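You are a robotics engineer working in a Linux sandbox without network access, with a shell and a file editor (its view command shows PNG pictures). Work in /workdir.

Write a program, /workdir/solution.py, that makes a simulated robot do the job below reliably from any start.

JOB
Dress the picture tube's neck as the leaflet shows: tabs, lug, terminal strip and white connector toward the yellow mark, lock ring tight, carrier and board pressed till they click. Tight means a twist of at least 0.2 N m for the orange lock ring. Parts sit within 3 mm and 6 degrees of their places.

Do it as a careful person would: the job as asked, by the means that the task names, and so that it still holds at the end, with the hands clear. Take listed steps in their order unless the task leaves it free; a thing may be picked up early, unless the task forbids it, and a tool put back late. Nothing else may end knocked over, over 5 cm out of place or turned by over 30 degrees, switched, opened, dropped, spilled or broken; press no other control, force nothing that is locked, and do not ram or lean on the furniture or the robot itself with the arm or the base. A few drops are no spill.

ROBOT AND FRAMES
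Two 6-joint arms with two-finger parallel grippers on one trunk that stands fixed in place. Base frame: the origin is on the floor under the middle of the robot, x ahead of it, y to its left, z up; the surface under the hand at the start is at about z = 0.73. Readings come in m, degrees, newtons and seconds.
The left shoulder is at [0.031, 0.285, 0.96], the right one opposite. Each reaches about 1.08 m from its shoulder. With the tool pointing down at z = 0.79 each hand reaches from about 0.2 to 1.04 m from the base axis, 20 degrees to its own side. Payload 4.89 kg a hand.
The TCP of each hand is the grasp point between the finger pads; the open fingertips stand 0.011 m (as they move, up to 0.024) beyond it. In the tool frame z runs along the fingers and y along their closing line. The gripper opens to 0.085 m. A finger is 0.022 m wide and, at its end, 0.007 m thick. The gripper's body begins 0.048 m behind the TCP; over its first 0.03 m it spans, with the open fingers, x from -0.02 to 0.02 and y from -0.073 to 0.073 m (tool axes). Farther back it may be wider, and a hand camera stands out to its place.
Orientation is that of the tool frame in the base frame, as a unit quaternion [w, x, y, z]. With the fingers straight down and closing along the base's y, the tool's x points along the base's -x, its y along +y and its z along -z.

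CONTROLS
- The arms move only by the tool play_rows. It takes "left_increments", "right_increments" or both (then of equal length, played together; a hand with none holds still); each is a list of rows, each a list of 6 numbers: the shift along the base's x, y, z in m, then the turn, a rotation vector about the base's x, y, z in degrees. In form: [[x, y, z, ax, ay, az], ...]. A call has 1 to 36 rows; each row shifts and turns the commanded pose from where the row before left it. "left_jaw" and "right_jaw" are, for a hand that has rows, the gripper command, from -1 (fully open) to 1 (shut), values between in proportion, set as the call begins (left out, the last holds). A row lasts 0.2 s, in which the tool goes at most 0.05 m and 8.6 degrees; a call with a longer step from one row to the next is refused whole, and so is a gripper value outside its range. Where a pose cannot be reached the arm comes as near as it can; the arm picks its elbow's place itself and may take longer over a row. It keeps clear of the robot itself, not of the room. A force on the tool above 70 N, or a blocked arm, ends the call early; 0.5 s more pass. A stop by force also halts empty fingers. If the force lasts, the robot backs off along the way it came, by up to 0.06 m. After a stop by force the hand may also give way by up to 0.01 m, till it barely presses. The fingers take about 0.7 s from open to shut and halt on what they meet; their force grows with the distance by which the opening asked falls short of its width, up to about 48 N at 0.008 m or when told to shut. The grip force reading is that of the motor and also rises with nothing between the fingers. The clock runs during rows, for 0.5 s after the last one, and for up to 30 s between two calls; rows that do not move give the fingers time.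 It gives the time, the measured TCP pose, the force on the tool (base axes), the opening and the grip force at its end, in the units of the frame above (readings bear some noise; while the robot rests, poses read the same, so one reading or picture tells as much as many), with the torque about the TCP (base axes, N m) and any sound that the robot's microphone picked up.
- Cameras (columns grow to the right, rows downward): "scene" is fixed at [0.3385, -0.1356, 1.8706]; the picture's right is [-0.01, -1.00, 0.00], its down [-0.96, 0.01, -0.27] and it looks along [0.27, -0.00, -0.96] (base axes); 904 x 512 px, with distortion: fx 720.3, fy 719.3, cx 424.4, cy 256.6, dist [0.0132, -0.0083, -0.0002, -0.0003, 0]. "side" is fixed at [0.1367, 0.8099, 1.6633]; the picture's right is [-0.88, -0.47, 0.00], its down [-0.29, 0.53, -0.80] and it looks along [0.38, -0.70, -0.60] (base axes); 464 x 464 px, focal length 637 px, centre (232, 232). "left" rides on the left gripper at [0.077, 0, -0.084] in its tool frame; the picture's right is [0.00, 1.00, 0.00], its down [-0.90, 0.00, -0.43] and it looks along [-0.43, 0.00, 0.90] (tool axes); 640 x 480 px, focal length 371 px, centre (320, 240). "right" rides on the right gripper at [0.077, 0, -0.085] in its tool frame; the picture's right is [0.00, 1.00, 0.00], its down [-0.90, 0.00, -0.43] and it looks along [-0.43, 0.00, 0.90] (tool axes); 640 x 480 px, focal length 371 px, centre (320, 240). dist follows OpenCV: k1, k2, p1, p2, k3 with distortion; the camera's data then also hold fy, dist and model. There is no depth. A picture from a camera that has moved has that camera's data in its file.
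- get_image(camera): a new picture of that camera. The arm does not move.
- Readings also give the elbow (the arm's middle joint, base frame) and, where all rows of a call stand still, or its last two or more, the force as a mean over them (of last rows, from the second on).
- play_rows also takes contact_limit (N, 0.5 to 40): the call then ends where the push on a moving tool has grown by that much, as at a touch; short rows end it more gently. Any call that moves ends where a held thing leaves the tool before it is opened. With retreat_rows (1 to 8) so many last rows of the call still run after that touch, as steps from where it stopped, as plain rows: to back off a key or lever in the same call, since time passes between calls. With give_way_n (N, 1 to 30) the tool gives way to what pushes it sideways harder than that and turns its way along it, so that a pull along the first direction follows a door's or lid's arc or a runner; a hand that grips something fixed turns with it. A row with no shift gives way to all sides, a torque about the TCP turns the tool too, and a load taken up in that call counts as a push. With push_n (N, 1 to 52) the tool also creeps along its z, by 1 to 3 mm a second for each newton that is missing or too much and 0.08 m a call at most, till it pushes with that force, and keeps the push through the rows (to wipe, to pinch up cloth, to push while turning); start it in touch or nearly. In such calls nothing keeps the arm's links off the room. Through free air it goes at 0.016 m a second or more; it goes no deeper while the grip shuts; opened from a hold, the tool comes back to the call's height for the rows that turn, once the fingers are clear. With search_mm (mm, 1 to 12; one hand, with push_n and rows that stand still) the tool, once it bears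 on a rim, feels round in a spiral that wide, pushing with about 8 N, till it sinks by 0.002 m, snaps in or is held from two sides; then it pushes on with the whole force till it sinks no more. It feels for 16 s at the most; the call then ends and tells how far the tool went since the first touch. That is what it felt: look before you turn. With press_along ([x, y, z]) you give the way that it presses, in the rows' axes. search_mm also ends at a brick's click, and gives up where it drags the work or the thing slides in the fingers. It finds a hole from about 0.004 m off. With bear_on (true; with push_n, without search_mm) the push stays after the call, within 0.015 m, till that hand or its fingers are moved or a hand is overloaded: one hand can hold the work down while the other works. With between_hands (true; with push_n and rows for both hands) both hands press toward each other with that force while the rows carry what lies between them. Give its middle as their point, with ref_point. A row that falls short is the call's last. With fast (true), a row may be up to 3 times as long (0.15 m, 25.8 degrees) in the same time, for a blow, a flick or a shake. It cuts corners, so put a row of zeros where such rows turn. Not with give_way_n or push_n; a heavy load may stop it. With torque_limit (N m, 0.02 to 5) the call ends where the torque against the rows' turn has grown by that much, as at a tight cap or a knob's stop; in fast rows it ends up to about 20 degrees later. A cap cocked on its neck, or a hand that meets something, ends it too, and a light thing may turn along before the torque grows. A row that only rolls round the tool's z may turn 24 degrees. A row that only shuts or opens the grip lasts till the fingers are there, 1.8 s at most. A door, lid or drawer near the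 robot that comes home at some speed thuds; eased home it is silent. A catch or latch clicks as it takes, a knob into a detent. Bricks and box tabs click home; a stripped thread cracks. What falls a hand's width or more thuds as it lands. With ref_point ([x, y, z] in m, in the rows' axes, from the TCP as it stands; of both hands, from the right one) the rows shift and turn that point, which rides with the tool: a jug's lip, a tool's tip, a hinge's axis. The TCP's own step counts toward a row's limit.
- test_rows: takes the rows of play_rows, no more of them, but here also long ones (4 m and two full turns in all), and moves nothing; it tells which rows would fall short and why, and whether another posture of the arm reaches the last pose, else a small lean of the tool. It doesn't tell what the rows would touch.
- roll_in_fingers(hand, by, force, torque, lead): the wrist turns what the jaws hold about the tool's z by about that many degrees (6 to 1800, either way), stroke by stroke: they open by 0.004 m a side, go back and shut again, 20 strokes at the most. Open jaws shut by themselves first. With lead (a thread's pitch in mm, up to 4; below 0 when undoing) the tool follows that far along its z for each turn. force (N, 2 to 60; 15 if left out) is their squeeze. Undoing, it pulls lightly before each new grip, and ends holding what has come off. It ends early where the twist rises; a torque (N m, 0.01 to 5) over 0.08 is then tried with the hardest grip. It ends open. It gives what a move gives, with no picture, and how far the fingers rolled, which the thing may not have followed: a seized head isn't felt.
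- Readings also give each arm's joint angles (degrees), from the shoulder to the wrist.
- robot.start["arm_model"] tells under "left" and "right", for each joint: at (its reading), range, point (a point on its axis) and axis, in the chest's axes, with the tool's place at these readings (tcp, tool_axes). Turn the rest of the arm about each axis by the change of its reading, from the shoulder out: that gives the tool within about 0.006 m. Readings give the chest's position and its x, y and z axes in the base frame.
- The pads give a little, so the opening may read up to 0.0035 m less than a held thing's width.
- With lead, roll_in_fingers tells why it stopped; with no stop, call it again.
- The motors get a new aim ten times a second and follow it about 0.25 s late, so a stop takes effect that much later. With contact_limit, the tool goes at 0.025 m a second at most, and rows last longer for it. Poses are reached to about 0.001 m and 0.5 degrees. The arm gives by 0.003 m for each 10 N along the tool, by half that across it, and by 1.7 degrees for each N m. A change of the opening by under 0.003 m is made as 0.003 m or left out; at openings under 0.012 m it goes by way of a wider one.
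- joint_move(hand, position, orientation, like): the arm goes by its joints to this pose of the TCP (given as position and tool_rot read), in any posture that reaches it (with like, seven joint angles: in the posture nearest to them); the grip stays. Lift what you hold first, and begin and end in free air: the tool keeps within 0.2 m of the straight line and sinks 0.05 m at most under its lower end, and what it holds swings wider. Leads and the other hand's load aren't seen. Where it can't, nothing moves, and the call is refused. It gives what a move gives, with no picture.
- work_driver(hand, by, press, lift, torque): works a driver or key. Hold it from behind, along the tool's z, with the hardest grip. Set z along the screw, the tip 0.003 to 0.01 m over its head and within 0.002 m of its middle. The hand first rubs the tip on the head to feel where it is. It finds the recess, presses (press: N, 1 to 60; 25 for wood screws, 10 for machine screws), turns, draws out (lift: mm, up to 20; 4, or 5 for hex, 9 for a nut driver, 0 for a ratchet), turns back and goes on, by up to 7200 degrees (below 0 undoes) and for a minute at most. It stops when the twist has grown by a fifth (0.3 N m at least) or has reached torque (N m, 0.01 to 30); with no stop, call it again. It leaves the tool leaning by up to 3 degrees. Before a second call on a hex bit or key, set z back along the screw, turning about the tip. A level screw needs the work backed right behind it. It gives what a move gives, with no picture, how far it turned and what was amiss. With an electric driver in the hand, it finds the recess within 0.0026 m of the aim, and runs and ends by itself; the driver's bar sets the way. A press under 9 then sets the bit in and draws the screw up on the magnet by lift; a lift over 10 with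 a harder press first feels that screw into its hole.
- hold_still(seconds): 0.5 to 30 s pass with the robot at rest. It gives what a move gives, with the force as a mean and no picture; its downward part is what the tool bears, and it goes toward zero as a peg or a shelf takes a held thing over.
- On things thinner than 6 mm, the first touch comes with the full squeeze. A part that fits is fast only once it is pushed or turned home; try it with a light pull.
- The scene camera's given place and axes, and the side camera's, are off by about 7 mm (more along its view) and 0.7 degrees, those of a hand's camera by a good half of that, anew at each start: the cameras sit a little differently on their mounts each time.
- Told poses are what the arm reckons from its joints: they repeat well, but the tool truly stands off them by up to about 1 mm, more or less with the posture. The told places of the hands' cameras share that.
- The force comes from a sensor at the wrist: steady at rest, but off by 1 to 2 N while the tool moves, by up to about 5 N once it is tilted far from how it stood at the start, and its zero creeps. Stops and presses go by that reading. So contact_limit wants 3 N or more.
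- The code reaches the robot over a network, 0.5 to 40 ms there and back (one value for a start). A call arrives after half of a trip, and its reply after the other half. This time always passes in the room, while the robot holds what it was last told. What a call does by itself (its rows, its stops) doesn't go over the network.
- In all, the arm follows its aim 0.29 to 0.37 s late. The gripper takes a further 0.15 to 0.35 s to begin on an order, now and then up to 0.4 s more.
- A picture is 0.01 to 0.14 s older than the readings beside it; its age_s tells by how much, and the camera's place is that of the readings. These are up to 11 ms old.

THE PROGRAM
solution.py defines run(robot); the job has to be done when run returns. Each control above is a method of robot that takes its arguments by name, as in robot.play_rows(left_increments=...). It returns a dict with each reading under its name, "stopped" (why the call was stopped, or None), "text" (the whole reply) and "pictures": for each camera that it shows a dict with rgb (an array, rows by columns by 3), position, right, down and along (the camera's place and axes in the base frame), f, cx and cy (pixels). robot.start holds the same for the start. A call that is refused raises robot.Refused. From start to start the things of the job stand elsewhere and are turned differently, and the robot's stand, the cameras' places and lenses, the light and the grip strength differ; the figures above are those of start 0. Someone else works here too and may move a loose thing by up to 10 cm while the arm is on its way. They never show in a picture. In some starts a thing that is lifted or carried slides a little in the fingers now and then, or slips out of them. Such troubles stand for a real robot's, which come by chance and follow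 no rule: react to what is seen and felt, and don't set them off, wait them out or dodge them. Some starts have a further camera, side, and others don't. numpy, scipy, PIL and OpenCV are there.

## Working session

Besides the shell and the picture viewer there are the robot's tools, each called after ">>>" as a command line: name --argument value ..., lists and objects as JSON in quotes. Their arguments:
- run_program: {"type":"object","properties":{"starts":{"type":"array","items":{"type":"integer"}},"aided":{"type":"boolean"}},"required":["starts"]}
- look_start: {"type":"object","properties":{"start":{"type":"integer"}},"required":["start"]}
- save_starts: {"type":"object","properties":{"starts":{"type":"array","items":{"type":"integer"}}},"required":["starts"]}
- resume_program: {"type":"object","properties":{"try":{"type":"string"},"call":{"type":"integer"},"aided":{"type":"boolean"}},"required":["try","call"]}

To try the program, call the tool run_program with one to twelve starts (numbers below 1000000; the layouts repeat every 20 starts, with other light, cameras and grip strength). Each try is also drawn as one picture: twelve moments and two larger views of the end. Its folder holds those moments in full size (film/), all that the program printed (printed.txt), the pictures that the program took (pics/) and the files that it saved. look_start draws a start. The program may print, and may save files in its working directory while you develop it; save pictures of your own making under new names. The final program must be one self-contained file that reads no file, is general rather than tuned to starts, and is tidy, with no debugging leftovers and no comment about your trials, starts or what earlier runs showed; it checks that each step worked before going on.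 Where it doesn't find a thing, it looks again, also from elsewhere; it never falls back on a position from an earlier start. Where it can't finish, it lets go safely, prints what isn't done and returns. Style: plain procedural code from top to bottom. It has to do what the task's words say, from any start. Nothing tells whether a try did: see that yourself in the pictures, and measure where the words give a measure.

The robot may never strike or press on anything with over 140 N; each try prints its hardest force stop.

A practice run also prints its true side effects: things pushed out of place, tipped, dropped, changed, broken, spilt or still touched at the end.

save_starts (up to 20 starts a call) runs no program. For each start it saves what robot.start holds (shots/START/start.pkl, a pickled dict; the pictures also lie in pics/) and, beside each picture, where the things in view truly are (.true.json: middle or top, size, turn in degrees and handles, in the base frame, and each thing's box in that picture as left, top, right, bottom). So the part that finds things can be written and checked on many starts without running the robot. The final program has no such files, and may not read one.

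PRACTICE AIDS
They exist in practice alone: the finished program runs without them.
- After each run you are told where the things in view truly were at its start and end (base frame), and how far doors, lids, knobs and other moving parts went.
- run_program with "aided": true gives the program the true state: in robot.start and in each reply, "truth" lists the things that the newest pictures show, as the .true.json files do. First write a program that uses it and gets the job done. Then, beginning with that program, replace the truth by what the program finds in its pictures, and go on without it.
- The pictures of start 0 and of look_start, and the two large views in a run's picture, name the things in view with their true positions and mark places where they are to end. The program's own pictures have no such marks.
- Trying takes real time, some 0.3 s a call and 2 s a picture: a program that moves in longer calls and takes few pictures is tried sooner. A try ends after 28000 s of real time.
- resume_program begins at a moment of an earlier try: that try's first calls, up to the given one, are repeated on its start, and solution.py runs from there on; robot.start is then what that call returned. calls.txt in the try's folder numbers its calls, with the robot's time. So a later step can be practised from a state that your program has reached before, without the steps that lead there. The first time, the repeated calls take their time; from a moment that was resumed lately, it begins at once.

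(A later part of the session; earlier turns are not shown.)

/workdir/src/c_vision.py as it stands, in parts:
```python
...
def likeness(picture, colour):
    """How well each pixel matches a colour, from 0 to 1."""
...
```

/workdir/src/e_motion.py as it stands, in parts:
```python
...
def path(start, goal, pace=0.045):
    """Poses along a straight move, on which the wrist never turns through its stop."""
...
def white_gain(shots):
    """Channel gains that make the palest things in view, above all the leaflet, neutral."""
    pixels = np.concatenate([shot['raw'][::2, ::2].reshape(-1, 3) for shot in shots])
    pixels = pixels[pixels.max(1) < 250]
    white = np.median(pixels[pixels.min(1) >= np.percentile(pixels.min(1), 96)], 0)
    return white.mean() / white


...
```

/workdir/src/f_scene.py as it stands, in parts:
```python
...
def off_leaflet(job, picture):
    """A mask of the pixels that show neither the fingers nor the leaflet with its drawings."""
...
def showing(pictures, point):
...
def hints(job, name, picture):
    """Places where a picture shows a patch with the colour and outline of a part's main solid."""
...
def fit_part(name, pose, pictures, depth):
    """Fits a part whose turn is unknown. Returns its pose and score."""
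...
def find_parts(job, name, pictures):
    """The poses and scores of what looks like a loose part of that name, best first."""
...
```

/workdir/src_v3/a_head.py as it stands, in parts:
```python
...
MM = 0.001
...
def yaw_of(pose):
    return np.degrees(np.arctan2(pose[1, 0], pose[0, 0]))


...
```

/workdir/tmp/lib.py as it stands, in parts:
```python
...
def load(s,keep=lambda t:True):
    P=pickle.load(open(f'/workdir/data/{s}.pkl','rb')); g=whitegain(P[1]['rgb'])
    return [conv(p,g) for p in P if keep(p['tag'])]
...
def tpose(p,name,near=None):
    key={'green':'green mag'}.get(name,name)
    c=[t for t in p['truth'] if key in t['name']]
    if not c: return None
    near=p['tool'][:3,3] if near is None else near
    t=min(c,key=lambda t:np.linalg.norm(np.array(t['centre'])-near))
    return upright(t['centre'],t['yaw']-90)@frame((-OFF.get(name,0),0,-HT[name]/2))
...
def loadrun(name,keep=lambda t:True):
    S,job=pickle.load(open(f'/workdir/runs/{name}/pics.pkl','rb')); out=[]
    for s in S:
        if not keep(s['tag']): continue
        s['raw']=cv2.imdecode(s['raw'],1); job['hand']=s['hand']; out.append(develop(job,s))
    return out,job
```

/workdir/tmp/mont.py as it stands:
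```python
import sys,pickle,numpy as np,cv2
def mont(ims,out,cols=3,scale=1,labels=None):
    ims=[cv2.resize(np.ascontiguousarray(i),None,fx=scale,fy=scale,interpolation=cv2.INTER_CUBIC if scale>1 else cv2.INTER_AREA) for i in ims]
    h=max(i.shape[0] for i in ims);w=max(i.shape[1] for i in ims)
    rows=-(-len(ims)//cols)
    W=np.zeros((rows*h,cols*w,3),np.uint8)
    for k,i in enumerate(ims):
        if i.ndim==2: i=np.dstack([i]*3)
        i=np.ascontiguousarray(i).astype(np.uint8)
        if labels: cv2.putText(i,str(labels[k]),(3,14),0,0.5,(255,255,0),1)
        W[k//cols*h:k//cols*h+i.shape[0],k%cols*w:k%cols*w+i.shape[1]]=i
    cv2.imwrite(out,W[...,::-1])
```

```bash
cd /workdir; cat src/c_vision.py; cat > tmp/c48.py <<'E'
exec(open('/workdir/tmp/lib.py').read())
P,job=loadrun('051_start48')
print(job['cameras'])
V=P[2:8]
ims=[]
for p in V:
    print([(round(float(r),2),poses[0][:2,3].round(3)) for r,poses in hints(job,'coil',p)])
print([(p[:3,3].round(3),round(s,2)) for p,s in find_parts(job,'coil',V)])
T=tpose(V[1],'coil'); print(T[:3,3],yaw_of(T))
views=showing(V,T[:3,3]); print(len(views))
if views: 
    pose,s=fit_part('coil',T,views,1.5*MM); print(pose[:3,3],s)
for p in V[:2]:
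    ims+= [p['raw'], cv2.cvtColor((likeness(p,'black')*off_leaflet(job,p)*255).astype(np.uint8),cv2.COLOR_GRAY2RGB)]
mont(ims,'tmp/m.png',2)
E
python tmp/c48.py
```

```text
# ---------------------------------------------------------------- fitting shapes to pictures

def project(picture, points):
    local = apply(np.linalg.inv(picture['camera']), points)
    return picture['f'] * local[..., :2] / np.maximum(local[..., 2:], 0.005) + picture['centre']


def on_level(picture, pixels, height):
    """Where the rays through the pixels meet a level plane."""
    pixels = (np.asarray(pixels, float) - picture['centre']) / picture['f']
    rays = np.concatenate([pixels, np.ones_like(pixels[..., :1])], -1) @ picture['camera'][:3, :3].T
    eye = picture['camera'][:3, 3]
    return eye + rays * (height - eye[2]) / np.minimum(rays[..., 2:], -0.05)


def likeness(picture, colour):
    """How well each pixel matches a colour, from 0 to 1."""
    if colour not in picture:
        rgb = np.nan_to_num(np.exp(picture['tone']) - 0.1)
        hue, saturation, brightness = cv2.split(cv2.cvtColor(rgb, cv2.COLOR_RGB2HSV))
        hues, saturations, brightnesses = COLOURS[colour]
        miss = np.maximum(np.abs(wrap(hue - sum(hues) / 2)) - (hues[1] - hues[0]) / 2, 0) / 8
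        miss += np.abs(saturation - np.clip(saturation, *saturations)) / 0.1
        miss += np.abs(np.log(brightness.clip(0.01, 1) / brightness.clip(0.01, 1).clip(*brightnesses))) / 0.45
        if colour == 'lacquer':     # glare pales the board to the mat's green, but it stays the more colourful
            chroma = np.log(saturation * brightness + 0.005)
            mat = np.median(np.r_[chroma[likeness(picture, 'mat') > 0.5], -2.5])
            miss += np.clip(np.minimum((mat + 0.45 - chroma) / 0.3, (0.45 - saturation) / 0.1), 0, 1)
        picture[colour] = np.uint8(255 * np.clip(1 - miss, 0, 1) * picture['free'])
    return picture[colour] / np.float32(255)


def outline(solid, inset, spacing):
    """Evenly spaced points round a solid's cross-section, with their outward normals."""
    angles = (np.arange(129) + 0.5) * np.pi / 64
    normals = np.stack([np.cos(angles), np.sin(angles)], 1)
    centres = solid['middle'] + np.sign(normals) * (solid['half'] - solid['corner'])
    points = centres + (solid['corner'] - inset) * normals
    way = np.r_[0, np.cumsum(np.linalg.norm(np.diff(points, axis=0), axis=1))]
    count = int(np.clip(way[-1] / spacing, 8, 96))
    stops = (np.arange(count) + 0.5) * way[-1] / count
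    sampled = np.stack([np.interp(stops, way, column) for column in np.c_[points, normals].T], 1)
    return sampled[:, :2], unit(sampled[:, 2:])


def inside(solid, points):
    beyond = np.abs(points[..., :2] - solid['middle']) - solid['half'] + solid['corner']
    depth = solid['corner'] - np.hypot(*np.moveaxis(np.maximum(beyond, 0), -1, 0)) - np.minimum(beyond.max(-1), 0)
    return (depth > 0) & (depth < solid['wall'])


def crossed(solid, starts, eye, toward_eye):
    """Whether the lines of sight through the points pass through a solid in front of or behind them."""
    levels = np.linspace(solid['low'], solid['high'], int(np.clip((solid['high'] - solid['low']) / MM, 3, 20)))
    share = (levels - starts[:, 2:]) / (eye[2] - starts[:, 2:])
    hits = inside(solid, starts[:, None] + share[..., None] * (eye - starts)[:, None])
    return (hits & ((share > 0) == toward_eye)).any(1)


def visible_edges(shape, eye, others=()):
    """Samples of a shape's edges as seen from the eye: a row holds the point, its outward normal, the
    room on the inner side, the number of its solid, and whether another colour lies beyond it."""
    rows = []
    for number, solid in enumerate(shape):
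        room = min(solid['wall'] / 2, solid['half'].min())
        for inset, sign in [(0.0, 1)] + [(solid['wall'], -1)] * bool(np.isfinite(solid['wall'])):
            points, normals = outline(solid, inset, (1.0 if solid['keyed'] else 2.0) * MM)
            ones = np.ones(len(points))
            facing = sign * np.sum((eye[:2] - points) * normals, 1) > 0
            for level, seen in ((solid['high'], facing | (eye[2] > solid['high'])),
                                (solid['low'], facing | (eye[2] < solid['low']))):
                edge = np.c_[points, level * ones, sign * normals, 0 * ones, room * ones, number * ones, ones]
                rows.append(edge[seen])
    rows = np.concatenate(rows)
    starts = rows[:, :3] + 0.05 * MM * (rows[:, 3:6] + np.sign(eye[2] - rows[:, 2:3]) * UP)
    hidden = np.any([crossed(solid, starts, eye, True) for solid in [*shape, *others]], 0)
    rows = rows[~hidden]
    starts = rows[:, :3] + 0.4 * MM * rows[:, 3:6] + 0.05 * MM * np.sign(eye[2] - rows[:, 2:3]) * UP
    colours = np.array([solid['colour'] for solid in shape])[rows[:, 7].astype(int)]
    for solid in sorted(shape, key=lambda solid: -abs(solid['high'] - eye[2])):
        behind = crossed(solid, starts, eye, False)
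        rows[behind, 8] = colours[behind] != solid['colour']
    return rows


def layers(picture, shape):
    """The picture's likeness to each colour of a shape, stacked one below the other, and each solid's layer."""
    colours = tuple(sorted({solid['colour'] for solid in shape}))
    if picture.get('stacked') != colours:
        picture['stack'] = np.concatenate([likeness(picture, colour) for colour in colours])
        picture['stacked'] = colours
    return picture['stack'], np.array([colours.index(solid['colour']) for solid in shape])


def sight(shape, pose, pictures, others=()):
    """Pairs each picture with the edges that it should show."""
    return [(picture, visible_edges(shape, apply(np.linalg.inv(pose), picture['camera'][:3, 3]), others))
            for picture in pictures]


def varied(pose, changes):
    """The pose after each change: a shift, then two tilts and a turn about the pose's own axes, in degrees."""
    result = np.tile(pose, (len(changes), 1, 1))
    tilts = Rotation.from_rotvec(changes[:, 3:] * [1, 1, 0], degrees=True).as_matrix()
    turns = Rotation.from_rotvec(changes[:, 3:] * UP, degrees=True).as_matrix()
    result[:, :3, :3] = pose[:3, :3] @ tilts @ turns
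    result[:, :3, 3] += changes[:, :3]
    return result


def match(shape, pose, changes, views, reach, weights=(1.0, 0.5)):
    """How well the pictures bear out the shape's edges after each change, judged `reach` to either side.
    The weights are those of any contrast across an edge and of the right colour ending there."""
    total = np.zeros(len(changes))
    poses = {True: varied(pose, changes), False: varied(pose, changes * [1, 1, 1, 1, 1, 0])}
    for picture, edges in views:
        stack, layer = layers(picture, shape)
        height, width = picture['free'].shape
        step = max(reach, 0.9 * np.linalg.norm(pose[:3, 3] - picture['camera'][:3, 3]) / picture['f'])
        keyed = np.array([solid['keyed'] for solid in shape])[edges[:, 7].astype(int)]
        for turning in set(keyed):
            rows = edges[keyed == turning]
            places, normals, room = rows[:, :3], rows[:, 3:6], rows[:, 6:7]
            points = np.r_[places - np.minimum(step, room) * normals, places + step * normals]
            to_camera = (np.linalg.inv(picture['camera']) @ poses[turning])[:, :3].astype(np.float32)
            x, y, z = np.moveaxis(to_camera @ np.c_[points, np.ones(len(points))].T.astype(np.float32), 1, 0)
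            scale = np.float32(picture['f']) / np.maximum(z, 0.005)
            across = np.clip(x * scale + np.float32(picture['centre'][0]), 0, width - 1)
            down = np.clip(y * scale + np.float32(picture['centre'][1]), 0, height - 1)
            tones = cv2.remap(picture['tone'], across, down, cv2.INTER_LINEAR)
            down += np.tile(height * layer[rows[:, 7].astype(int)], 2).astype(np.float32)
            ending = np.subtract(*np.hsplit(cv2.remap(stack, across, down, cv2.INTER_LINEAR), 2))
            jump = np.subtract(*np.hsplit(tones, 2))
            contrast = np.sqrt(jump[..., 0] ** 2 + jump[..., 1] ** 2 + jump[..., 2] ** 2)
            scores = weights[0] * contrast / (contrast + 0.5) + weights[1] * ending * rows[:, 8]
            total += np.nansum(scores, 1) / len(edges)
    return total / len(views)


def refine(shape, pose, pictures, spread, others=(), reach=2 * MM):
    """The best-matching pose near the given one, and its score. `spread` is the uncertainty of
    x, y, z (m) and of the two tilts and the turn (degrees); zero holds a value fixed."""
    random = np.random.default_rng(0)
    spread = np.array(spread, float)
    while True:
        views = sight(shape, pose, pictures, others)
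        centre, scatter = np.zeros(6), np.diag(spread)
        for _ in range(5):
            changes = centre + np.r_[np.zeros((1, 6)), random.normal(size=(120, len(scatter))) @ scatter]
            scores = match(shape, pose, changes, views, reach)
            elite = changes[np.argsort(-scores)[:14]]
            centre, scatter = elite[0], (elite - elite[0]) / 4.2
        pose = varied(pose, centre[None])[0]
        if reach < 0.3 * MM:
            return pose, scores.max()
        spread = np.minimum(spread, reach * np.array([0.7, 0.7, 0.7, 1500, 1500, 1500]))
        reach /= 2


def best_turn(shape, pose, pictures, turns, others=()):
    """The pose turned about its axis to where the shape's keyed solids match best."""
    keyed = [solid for solid in shape if solid['keyed']]
    if not keyed:
        return pose
    others = [solid for solid in shape if not solid['keyed']] + list(others)
    changes = np.zeros((7, 6))
    changes[:, 5] = np.linspace(-6, 6, 7)
    fits = []
    for turn in turns:
        trial = pose @ upright((0, 0, 0), turn)
        scores = match(keyed, trial, changes, sight(keyed, trial, pictures, others), 0.8 * MM)
        fits.append((varied(trial, changes)[scores.argmax()], scores.max()))
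    return best(fits)[0]


def belief(shape, pose, pictures, others=()):
    """From 0 to 1: how surely the shape is there. Both its edges and its colours have to be seen."""
    views = sight(shape, pose, pictures, others)
    edges, colours = (match(shape, pose, STILL[None], views, MM, weights)[0] for weights in ((1, 0), (0, 1)))
    return float(np.sqrt(edges * max(colours, 0) / np.mean([rows[:, 8].mean() for _, rows in views])))

{'right': (array([[ 0.99999507,  0.00142917, -0.0027968 ,  0.00250211],
       [-0.00140143,  0.99995005,  0.00989613,  0.00482058],
       [ 0.00281081, -0.00989216,  0.99994712,  0.00463715],
       [ 0.        ,  0.        ,  0.        ,  1.        ]]), array([1.01935484, 0.96932515, 1.01282051]))}
[(0.26, array([ 0.642, -0.174])), (0.24, array([ 0.64 , -0.202])), (0.23, array([ 0.642, -0.23 ])), (0.22, array([ 0.964, -0.396]))]
[(0.27, array([ 0.632, -0.2  ])), (0.24, array([ 0.806, -0.458])), (0.22, array([ 0.614, -0.244])), (0.21, array([ 0.656, -0.23 ]))]
[(0.36, array([ 0.632, -0.194])), (0.22, array([ 0.806, -0.45 ])), (0.2, array([ 0.656, -0.228])), (0.2, array([ 0.606, -0.014]))]
[(0.29, array([ 0.636, -0.21 ])), (0.21, array([0.998, 0.134])), (0.2, array([0.694, 0.202])), (0.18, array([0.622, 0.002]))]
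[(0.34, array([ 0.642, -0.216])), (0.25, array([0.46 , 0.088])), (0.25, array([ 0.474, -0.246])), (0.24, array([ 0.472, -0.218]))]
[(0.29, array([ 0.642, -0.198])), (0.24, array([ 0.446, -0.028])), (0.23, array([ 0.586, -0.228])), (0.22, array([0.688, 0.04 ]))]
[(array([ 0.632, -0.195,  0.754]), np.float64(0.11)), (array([0.488, 0.094, 0.736]), np.float64(0.04)), (array([ 0.809, -0.458,  0.733]), np.float64(0.02)), (array([ 0.478, -0.242,  0.723]), np.float64(0.0))]
[ 0.807 -0.448  0.736] -83.0
3
[ 0.80667308 -0.44750837  0.73637358] 0.27960221258400886
```

View /workdir/tmp/m.png

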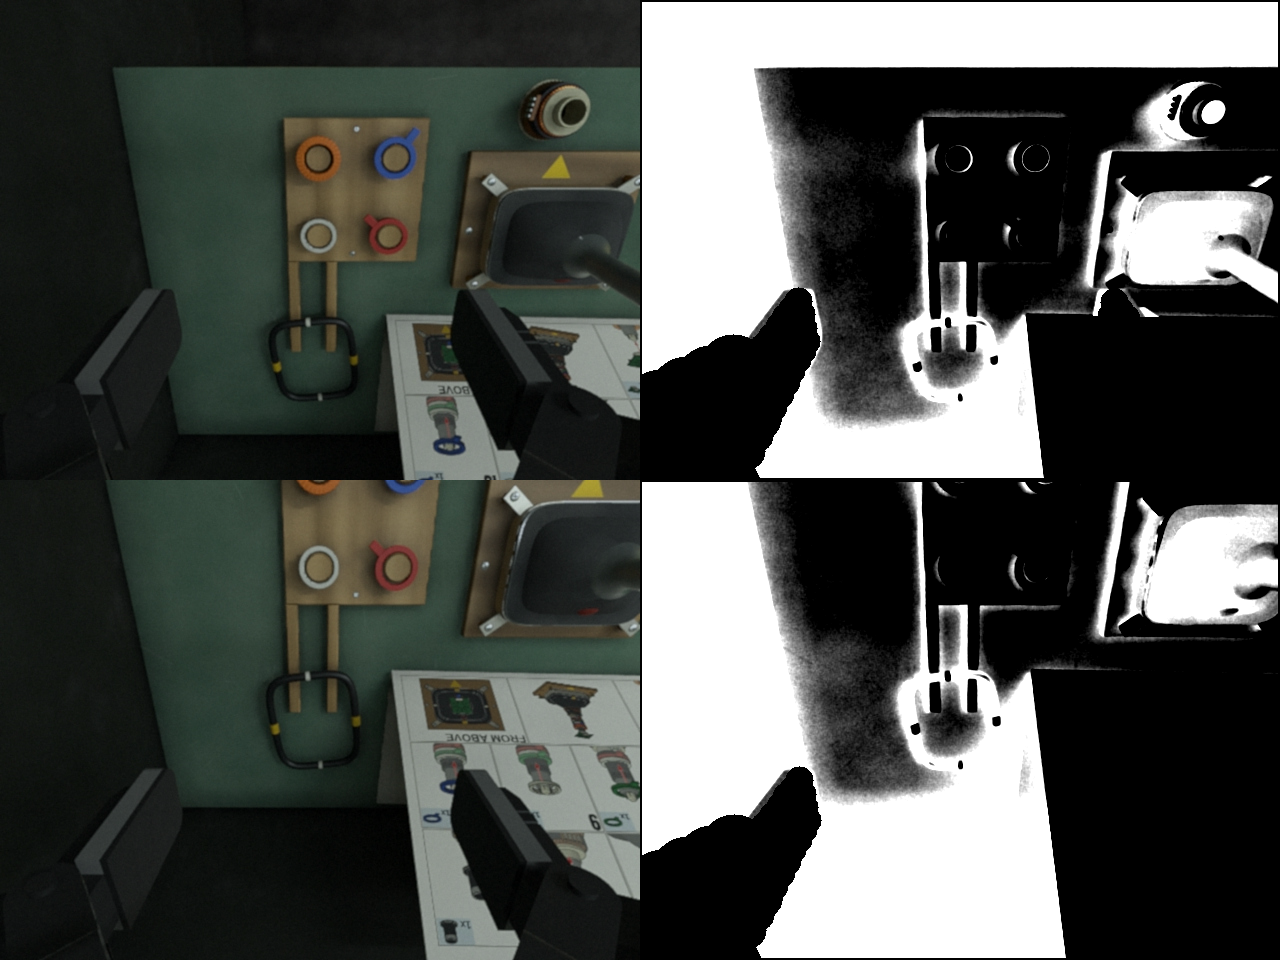

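```bash
cd /workdir; nproc; ls shots | tr '\n' ' '; cat > tmp/br.py <<'E'
exec(open('/workdir/tmp/lib.py').read())
import os
for d in sorted(glob.glob('runs/0*')):
    if not os.path.exists(d+'/pics.pkl') or d[5:8] not in('020','021','045','051'): continue
    S,job=pickle.load(open(d+'/pics.pkl','rb'))
    S=[s for s in S if s['hand']=='right']
    for s in S: s['raw']=cv2.imdecode(s['raw'],1)
    def white(shots):
        px=np.concatenate([s['raw'][::2,::2].reshape(-1,3) for s in shots]); px=px[px.max(1)<250]
        return np.median(px[px.min(1)>=np.percentile(px.min(1),96)],0).mean()
    g=job['cameras']['right'][1]
    def mat(s):
        h=cv2.cvtColor((cv2.blur(s['raw'],(5,5))*g/255).astype(np.float32),cv2.COLOR_RGB2HSV)
        m=(h[...,0]>120)&(h[...,0]<170)&(h[...,1]>.12)&(h[...,1]<.45)&(h[...,2]>.12)
        w=(h[...,0]>27)&(h[...,0]<42)&(h[...,1]>.25)&(h[...,1]<.65)&(h[...,2]>.15)
        return np.r_[np.median(h[m],0),np.median(h[w],0)]
    M=np.array([mat(s) for s in S[1:13]])
    fing=[np.median(s['raw'][400:470,10:60]) for s in S[1:7]]
    print(d[5:],'white %.0f'%white(S[1:13]),'first %.0f'%white(S[:1]),'mat',np.median(M,0).round(2),'V',(M[:,2]*100).round().astype(int),'fing',np.median(fing))
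E
python tmp/br.py
```

```text
2
0 1 10 11 12 13 14 15 16 17 18 19 2 3 4 5 6 7 8 9 020_start1 white 212 first 215 mat [148.39   0.22   0.36  34.65   0.39   0.51] V [34 35 34 37 39 40 34 43 33 39 36 35] fing 18.5
020_start12 white 240 first 226 mat [146.7    0.22   0.43  34.92   0.39   0.59] V [43 38 42 49 45 46 43 45 39 39 43 40] fing 29.0
020_start14 white 231 first 211 mat [144.05   0.21   0.47  34.68   0.39   0.63] V [42 43 41 47 51 46 46 54 44 50 48 47] fing 26.0
020_start17 white 217 first 202 mat [146.39   0.21   0.37  33.93   0.4    0.51] V [37 29 37 36 38 36 34 39 35 38 37 36] fing 18.0
020_start18 white 234 first 228 mat [145.59   0.22   0.42  35.7    0.39   0.57] V [39 38 36 45 44 46 38 45 43 42 41 41] fing 40.5
020_start2 white 217 first 185 mat [137.6    0.19   0.4   33.33   0.41   0.56] V [36 34 34 41 42 41 42 46 36 39 41 36] fing 17.5
020_start4 white 223 first 222 mat [142.17   0.22   0.38  35.32   0.41   0.52] V [38 33 36 44 42 38 35 40 38 41 37 42] fing 23.5
020_start8 white 212 first 205 mat [146.2    0.22   0.35  34.66   0.4    0.47] V [36 33 32 32 37 39 33 37 36 35 32 35] fing 18.5
021_start25 white 219 first 198 mat [144.62   0.21   0.38  34.13   0.4    0.54] V [36 36 34 41 45 39 35 43 38 37 38 39] fing 18.5
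021_start26 white 190 first 164 mat [147.34   0.22   0.32  34.16   0.4    0.43] V [33 26 27 31 33 32 29 39 32 34 31 34] fing 20.0
021_start29 white 223 first 224 mat [146.33   0.21   0.37  33.93   0.39   0.52] V [38 29 29 40 41 43 39 41 33 37 37 35] fing 21.5
021_start30 white 211 first 193 mat [148.05   0.22   0.37  34.25   0.39   0.5 ] V [36 33 32 34 41 39 38 40 34 37 37 37] fing 24.0
021_start33 white 220 first 213 mat [147.35   0.21   0.37  34.     0.39   0.5 ] V [37 35 32 41 36 37 35 41 35 39 38 37] fing 22.0
021_start35 white 203 first 191 mat [146.13   0.21   0.34  33.65   0.4    0.49] V [30 31 29 36 36 34 37 40 32 36 33 31] fing 12.0
021_start36 white 213 first 184 mat [143.31   0.21   0.32  33.67   0.41   0.47] V [31 31 33 36 36 34 34 41 31 32 32 31] fing 23.0
021_start39 white 238 first 229 mat [146.81   0.21   0.43  34.23   0.39   0.61] V [42 43 37 50 45 44 47 50 40 46 43 38] fing 24.5
045_start40 white 213 first 223 mat [140.8    0.21   0.39  34.4    0.4    0.52] V [33 32 33 40 43 42 40 48 33 38 38 39] fing 15.5
045_start43 white 233 first 229 mat [143.91   0.21   0.42  34.36   0.4    0.59] V [40 39 38 46 46 49 42 48 40 40 42 41] fing 31.0
045_start47 white 207 first 200 mat [148.24   0.21   0.36  33.77   0.39   0.51] V [35 33 36 36 37 39 34 41 35 36 36 35] fing 20.5
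045_start51 white 199 first 192 mat [146.19   0.22   0.33  34.48   0.4    0.47] V [32 28 32 35 35 33 34 37 30 33 33 32] fing 15.0
045_start57 white 235 first 236 mat [148.08   0.22   0.41  34.9    0.38   0.57] V [39 34 34 45 44 46 41 47 39 41 41 41] fing 19.5
045_start58 white 222 first 213 mat [148.55   0.22   0.38  34.25   0.39   0.52] V [40 34 33 39 40 44 38 41 33 39 36 33] fing 25.5
051_start40 white 214 first 223 mat [140.77   0.21   0.38  34.38   0.4    0.51] V [33 32 33 40 43 42 40 48 33 37 38 39] fing 15.5
051_start41 white 231 first 221 mat [148.28   0.21   0.47  33.83   0.38   0.63] V [49 41 36 47 55 54 39 58 44 50 44 48] fing 27.0
051_start42 white 232 first 228 mat [143.2    0.21   0.42  34.81   0.4    0.57] V [37 38 42 44 42 42 43 47 39 43 38 44] fing 26.5
051_start44 white 225 first 210 mat [142.13   0.2    0.44  34.32   0.4    0.6 ] V [43 35 38 47 45 49 44 49 39 52 44 42] fing 26.0
051_start45 white 233 first 199 mat [141.28   0.21   0.47  35.18   0.4    0.64] V [49 42 44 46 49 49 41 51 44 49 44 50] fing 27.5
051_start46 white 226 first 215 mat [142.64   0.21   0.38  34.59   0.4    0.53] V [37 33 33 40 41 45 36 43 36 40 37 38] fing 20.0
051_start48 white 158 first 155 mat [148.04   0.24   0.27  34.47   0.4    0.36] V [25 24 22 27 28 27 27 30 24 27 24 27] fing 14.5
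051_start49 white 225 first 227 mat [142.8    0.2    0.39  33.41   0.4    0.54] V [34 33 31 42 40 39 39 44 32 41 40 35] fing 11.0
```

>>> save_starts --starts '[60,61,62,63,64,65,66,67,68,69,70,71,72,73,74,75,76,77,78,79]'

```text
shots/60: start.pkl, pics/000_scene.true.json, pics/000_right.true.json, pics/000_left.true.json, pics/000_side.true.json
shots/61: start.pkl, pics/000_scene.true.json, pics/000_right.true.json, pics/000_left.true.json, pics/000_side.true.json
shots/62: start.pkl, pics/000_scene.true.json, pics/000_right.true.json, pics/000_left.true.json, pics/000_side.true.json
shots/63: start.pkl, pics/000_scene.true.json, pics/000_right.true.json, pics/000_left.true.json, pics/000_side.true.json
shots/64: start.pkl, pics/000_scene.true.json, pics/000_right.true.json, pics/000_left.true.json, pics/000_side.true.json
shots/65: start.pkl, pics/000_scene.true.json, pics/000_right.true.json, pics/000_left.true.json, pics/000_side.true.json
shots/66: start.pkl, pics/000_scene.true.json, pics/000_right.true.json, pics/000_left.true.json, pics/000_side.true.json
shots/67: start.pkl, pics/000_scene.true.json, pics/000_right.true.json, pics/000_left.true.json, pics/000_side.true.json
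shots/68: start.pkl, pics/000_scene.true.json, pics/000_right.true.json, pics/000_left.true.json, pics/000_side.true.json
shots/69: start.pkl, pics/000_scene.true.json, pics/000_right.true.json, pics/000_left.true.json, pics/000_side.true.json
shots/70: start.pkl, pics/000_scene.true.json, pics/000_right.true.json, pics/000_left.true.json, pics/000_side.true.json
shots/71: start.pkl, pics/000_scene.true.json, pics/000_right.true.json, pics/000_left.true.json, pics/000_side.true.json
shots/72: start.pkl, pics/000_scene.true.json, pics/000_right.true.json, pics/000_left.true.json, pics/000_side.true.json
shots/73: start.pkl, pics/000_scene.true.json, pics/000_right.true.json, pics/000_left.true.json, pics/000_side.true.json
shots/74: start.pkl, pics/000_scene.true.json, pics/000_right.true.json, pics/000_left.true.json, pics/000_side.true.json
shots/75: start.pkl, pics/000_scene.true.json, pics/000_right.true.json, pics/000_left.true.json, pics/000_side.true.json
shots/76: start.pkl, pics/000_scene.true.json, pics/000_right.true.json, pics/000_left.true.json, pics/000_side.true.json
shots/77: start.pkl, pics/000_scene.true.json, pics/000_right.true.json, pics/000_left.true.json, pics/000_side.true.json
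shots/78: start.pkl, pics/000_scene.true.json, pics/000_right.true.json, pics/000_left.true.json, pics/000_side.true.json
shots/79: start.pkl, pics/000_scene.true.json, pics/000_right.true.json, pics/000_left.true.json, pics/000_side.true.json
```

>>> save_starts --starts '[80,81,82,83,84,85,86,87,88,89,90,91,92,93,94,95,96,97,98,99]'

```text
shots/80: start.pkl, pics/000_scene.true.json, pics/000_right.true.json, pics/000_left.true.json, pics/000_side.true.json
shots/81: start.pkl, pics/000_scene.true.json, pics/000_right.true.json, pics/000_left.true.json, pics/000_side.true.json
shots/82: start.pkl, pics/000_scene.true.json, pics/000_right.true.json, pics/000_left.true.json, pics/000_side.true.json
shots/83: start.pkl, pics/000_scene.true.json, pics/000_right.true.json, pics/000_left.true.json, pics/000_side.true.json
shots/84: start.pkl, pics/000_scene.true.json, pics/000_right.true.json, pics/000_left.true.json, pics/000_side.true.json
shots/85: start.pkl, pics/000_scene.true.json, pics/000_right.true.json, pics/000_left.true.json, pics/000_side.true.json
shots/86: start.pkl, pics/000_scene.true.json, pics/000_right.true.json, pics/000_left.true.json, pics/000_side.true.json
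shots/87: start.pkl, pics/000_scene.true.json, pics/000_right.true.json, pics/000_left.true.json, pics/000_side.true.json
shots/88: start.pkl, pics/000_scene.true.json, pics/000_right.true.json, pics/000_left.true.json, pics/000_side.true.json
shots/89: start.pkl, pics/000_scene.true.json, pics/000_right.true.json, pics/000_left.true.json, pics/000_side.true.json
shots/90: start.pkl, pics/000_scene.true.json, pics/000_right.true.json, pics/000_left.true.json, pics/000_side.true.json
shots/91: start.pkl, pics/000_scene.true.json, pics/000_right.true.json, pics/000_left.true.json, pics/000_side.true.json
shots/92: start.pkl, pics/000_scene.true.json, pics/000_right.true.json, pics/000_left.true.json, pics/000_side.true.json
shots/93: start.pkl, pics/000_scene.true.json, pics/000_right.true.json, pics/000_left.true.json, pics/000_side.true.json
shots/94: start.pkl, pics/000_scene.true.json, pics/000_right.true.json, pics/000_left.true.json, pics/000_side.true.json
shots/95: start.pkl, pics/000_scene.true.json, pics/000_right.true.json, pics/000_left.true.json, pics/000_side.true.json
shots/96: start.pkl, pics/000_scene.true.json, pics/000_right.true.json, pics/000_left.true.json, pics/000_side.true.json
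shots/97: start.pkl, pics/000_scene.true.json, pics/000_right.true.json, pics/000_left.true.json, pics/000_side.true.json
shots/98: start.pkl, pics/000_scene.true.json, pics/000_right.true.json, pics/000_left.true.json, pics/000_side.true.json
shots/99: start.pkl, pics/000_scene.true.json, pics/000_right.true.json, pics/000_left.true.json, pics/000_side.true.json
```

>>> save_starts --starts '[100,101,102,103,104,105,106,107,108,109,110,111,112,113,114,115,116,117,118,119]'

```text
shots/100: start.pkl, pics/000_scene.true.json, pics/000_right.true.json, pics/000_left.true.json, pics/000_side.true.json
shots/101: start.pkl, pics/000_scene.true.json, pics/000_right.true.json, pics/000_left.true.json, pics/000_side.true.json
shots/102: start.pkl, pics/000_scene.true.json, pics/000_right.true.json, pics/000_left.true.json, pics/000_side.true.json
shots/103: start.pkl, pics/000_scene.true.json, pics/000_right.true.json, pics/000_left.true.json, pics/000_side.true.json
shots/104: start.pkl, pics/000_scene.true.json, pics/000_right.true.json, pics/000_left.true.json, pics/000_side.true.json
shots/105: start.pkl, pics/000_scene.true.json, pics/000_right.true.json, pics/000_left.true.json, pics/000_side.true.json
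shots/106: start.pkl, pics/000_scene.true.json, pics/000_right.true.json, pics/000_left.true.json, pics/000_side.true.json
shots/107: start.pkl, pics/000_scene.true.json, pics/000_right.true.json, pics/000_left.true.json, pics/000_side.true.json
shots/108: start.pkl, pics/000_scene.true.json, pics/000_right.true.json, pics/000_left.true.json, pics/000_side.true.json
shots/109: start.pkl, pics/000_scene.true.json, pics/000_right.true.json, pics/000_left.true.json, pics/000_side.true.json
shots/110: start.pkl, pics/000_scene.true.json, pics/000_right.true.json, pics/000_left.true.json, pics/000_side.true.json
shots/111: start.pkl, pics/000_scene.true.json, pics/000_right.true.json, pics/000_left.true.json, pics/000_side.true.json
shots/112: start.pkl, pics/000_scene.true.json, pics/000_right.true.json, pics/000_left.true.json, pics/000_side.true.json
shots/113: start.pkl, pics/000_scene.true.json, pics/000_right.true.json, pics/000_left.true.json, pics/000_side.true.json
shots/114: start.pkl, pics/000_scene.true.json, pics/000_right.true.json, pics/000_left.true.json, pics/000_side.true.json
shots/115: start.pkl, pics/000_scene.true.json, pics/000_right.true.json, pics/000_left.true.json, pics/000_side.true.json
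shots/116: start.pkl, pics/000_scene.true.json, pics/000_right.true.json, pics/000_left.true.json, pics/000_side.true.json
shots/117: start.pkl, pics/000_scene.true.json, pics/000_right.true.json, pics/000_left.true.json, pics/000_side.true.json
shots/118: start.pkl, pics/000_scene.true.json, pics/000_right.true.json, pics/000_left.true.json, pics/000_side.true.json
shots/119: start.pkl, pics/000_scene.true.json, pics/000_right.true.json, pics/000_left.true.json, pics/000_side.true.json
```

>>> save_starts --starts '[120,121,122,123,124,125,126,127,128,129,130,131,132,133,134,135,136,137,138,139]'

```text
shots/120: start.pkl, pics/000_scene.true.json, pics/000_right.true.json, pics/000_left.true.json, pics/000_side.true.json
shots/121: start.pkl, pics/000_scene.true.json, pics/000_right.true.json, pics/000_left.true.json, pics/000_side.true.json
shots/122: start.pkl, pics/000_scene.true.json, pics/000_right.true.json, pics/000_left.true.json, pics/000_side.true.json
shots/123: start.pkl, pics/000_scene.true.json, pics/000_right.true.json, pics/000_left.true.json, pics/000_side.true.json
shots/124: start.pkl, pics/000_scene.true.json, pics/000_right.true.json, pics/000_left.true.json, pics/000_side.true.json
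shots/125: start.pkl, pics/000_scene.true.json, pics/000_right.true.json, pics/000_left.true.json, pics/000_side.true.json
shots/126: start.pkl, pics/000_scene.true.json, pics/000_right.true.json, pics/000_left.true.json, pics/000_side.true.json
shots/127: start.pkl, pics/000_scene.true.json, pics/000_right.true.json, pics/000_left.true.json, pics/000_side.true.json
shots/128: start.pkl, pics/000_scene.true.json, pics/000_right.true.json, pics/000_left.true.json, pics/000_side.true.json
shots/129: start.pkl, pics/000_scene.true.json, pics/000_right.true.json, pics/000_left.true.json, pics/000_side.true.json
shots/130: start.pkl, pics/000_scene.true.json, pics/000_right.true.json, pics/000_left.true.json, pics/000_side.true.json
shots/131: start.pkl, pics/000_scene.true.json, pics/000_right.true.json, pics/000_left.true.json, pics/000_side.true.json
shots/132: start.pkl, pics/000_scene.true.json, pics/000_right.true.json, pics/000_left.true.json, pics/000_side.true.json
shots/133: start.pkl, pics/000_scene.true.json, pics/000_right.true.json, pics/000_left.true.json, pics/000_side.true.json
shots/134: start.pkl, pics/000_scene.true.json, pics/000_right.true.json, pics/000_left.true.json, pics/000_side.true.json
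shots/135: start.pkl, pics/000_scene.true.json, pics/000_right.true.json, pics/000_left.true.json, pics/000_side.true.json
shots/136: start.pkl, pics/000_scene.true.json, pics/000_right.true.json, pics/000_left.true.json, pics/000_side.true.json
shots/137: start.pkl, pics/000_scene.true.json, pics/000_right.true.json, pics/000_left.true.json, pics/000_side.true.json
shots/138: start.pkl, pics/000_scene.true.json, pics/000_right.true.json, pics/000_left.true.json, pics/000_side.true.json
shots/139: start.pkl, pics/000_scene.true.json, pics/000_right.true.json, pics/000_left.true.json, pics/000_side.true.json
```

```bash
cd /workdir; cat > tmp/br2.py <<'E'
exec(open('/workdir/tmp/lib.py').read())
import os
R=[];IM={}
for n in sorted(map(int,os.listdir('shots'))):
    st=pickle.load(open(f'shots/{n}/start.pkl','rb'))
    for hand in('right',):
        raw=np.array(st['pictures'][hand]['rgb']); g=white_gain([dict(raw=raw)])
        h=cv2.cvtColor((cv2.blur(raw,(5,5))*g/255).astype(np.float32),cv2.COLOR_RGB2HSV)
        m=(h[...,0]>120)&(h[...,0]<170)&(h[...,1]>.12)&(h[...,1]<.45)&(h[...,2]>.12)
        me=cv2.erode(m.astype(np.uint8),np.ones((9,9)))>0
        gray=raw.mean(2).astype(np.float32)
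        noise=np.std((gray-cv2.GaussianBlur(gray,(0,0),1.5))[me])
        g1=np.hypot(*np.gradient(cv2.GaussianBlur(gray,(0,0),.5))); g2=np.hypot(*np.gradient(cv2.GaussianBlur(gray,(0,0),2)))
        sharp=np.percentile(g1,99.5)/np.percentile(g2,99.5)
        R.append((n,*np.median(h[m],0),noise,sharp,np.log(g[0]/g[2]),np.log(g[1]),(raw.max(2)>=250).mean(),st['pictures'][hand]['f'])); IM[n]=raw
R=np.array(R); np.set_printoptions(suppress=True,linewidth=200)
for k,name in enumerate(['hue','sat','V','noise','sharp','rb','g','clip','f'],1):
    o=np.argsort(R[:,k]); print(name,np.percentile(R[:,k],[0,5,25,50,75,95,100]).round(3),'low',R[o[:5],0].astype(int),'high',R[o[::-1][:5],0].astype(int))
sel=[int(R[np.argsort(s*R[:,k])[j],0]) for k,s,j in((3,1,0),(3,1,1),(3,-1,0),(3,-1,1),(4,-1,0),(5,1,0))]
ims=[]
for n in sel:
    im=IM[n].copy(); cv2.putText(im,str(n),(5,30),0,1,(255,255,0),2); ims.append(cv2.resize(im,None,fx=.75,fy=.75,interpolation=cv2.INTER_AREA))
mont(ims,'tmp/m.png',3)
E
python tmp/br2.py
```

```text
hue [131.002 140.844 144.452 146.185 147.914 151.209 168.042] low [ 79  63 111  78  90] high [ 62 129 115 131  89]
sat [0.184 0.201 0.209 0.214 0.218 0.225 0.231] low [129  82  79   2  63] high [117 131 127   0  83]
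V [0.27  0.307 0.34  0.369 0.406 0.457 0.488] low [129  71 122  67 117] high [ 62  14  82  96 138]
noise [0.714 0.773 1.054 1.336 1.721 2.074 3.55 ] low [90 11 15 10  1] high [136  63   3   9  17]
sharp [1.706 1.849 2.13  2.341 2.626 2.947 3.187] low [ 92 109  74  18   1] high [ 86 117 102 110  63]
rb [-0.228 -0.215 -0.138 -0.098 -0.055  0.     0.167] low [135  62  86 115 110] high [131 103  11  94  15]
g [-0.044 -0.037 -0.022 -0.017 -0.011 -0.002  0.   ] low [ 62 129   6 131  11] high [69 15 68 76 17]
clip [0.    0.    0.    0.    0.004 0.033 0.104] low [ 0  1  4 10 71] high [115  62 135 108  88]
f [370.6 370.6 370.6 370.6 370.6 370.6 370.6] low [0 1 2 3 4] high [139 138 137 136 135]
```

View /workdir/tmp/m.png

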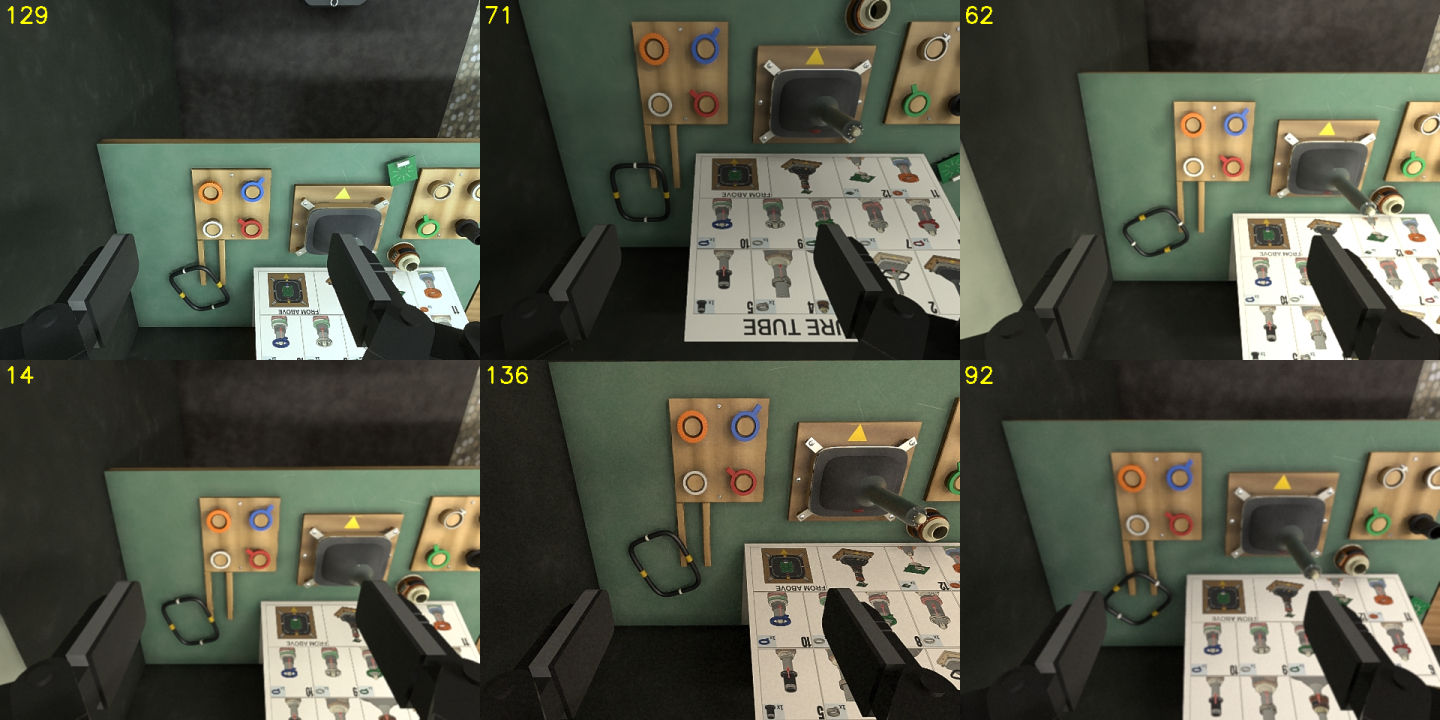

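```bash
cd /workdir; cp -r src src_v4; cat > tmp/br3.py <<'E'
exec(open('/workdir/tmp/lib.py').read())
import os
ims=[]
for n,hand in((129,'right'),(62,'right'),(131,'right'),(79,'right'),(129,'left'),(62,'left'),(131,'left'),(71,'left')):
    st=pickle.load(open(f'shots/{n}/start.pkl','rb')); raw=np.array(st['pictures'][hand]['rgb'])
    px=cv2.blur(raw,(3,3))/255+1e-6
    ok=(px.min(2)>.12)&(px.max(2)<.98)
    green=px[...,1]/np.sqrt(px[...,0]*px[...,2])
    m=ok&(green>1.16)&(green<1.36)
    im=raw.copy(); im[m]=(255,0,255)
    print(n,hand,np.median(green[m]),m.mean())
    ims+=[cv2.resize(raw,None,fx=.5,fy=.5),cv2.resize(im,None,fx=.5,fy=.5)]
mont(ims,'tmp/m.png',4)
E
python tmp/br3.py
```

```text
129 right 1.2545841054559579 0.25539713541666664
62 right 1.2463763563335446 0.232177734375
131 right 1.2871905166209117 0.2123046875
79 right 1.2519605488532468 0.3019791666666667
129 left 1.2565610397614362 0.23525065104166668
62 left 1.2531222852783799 0.20201822916666667
131 left 1.2758050485144685 0.25805989583333333
71 left 1.2593685014974727 0.210380859375
```

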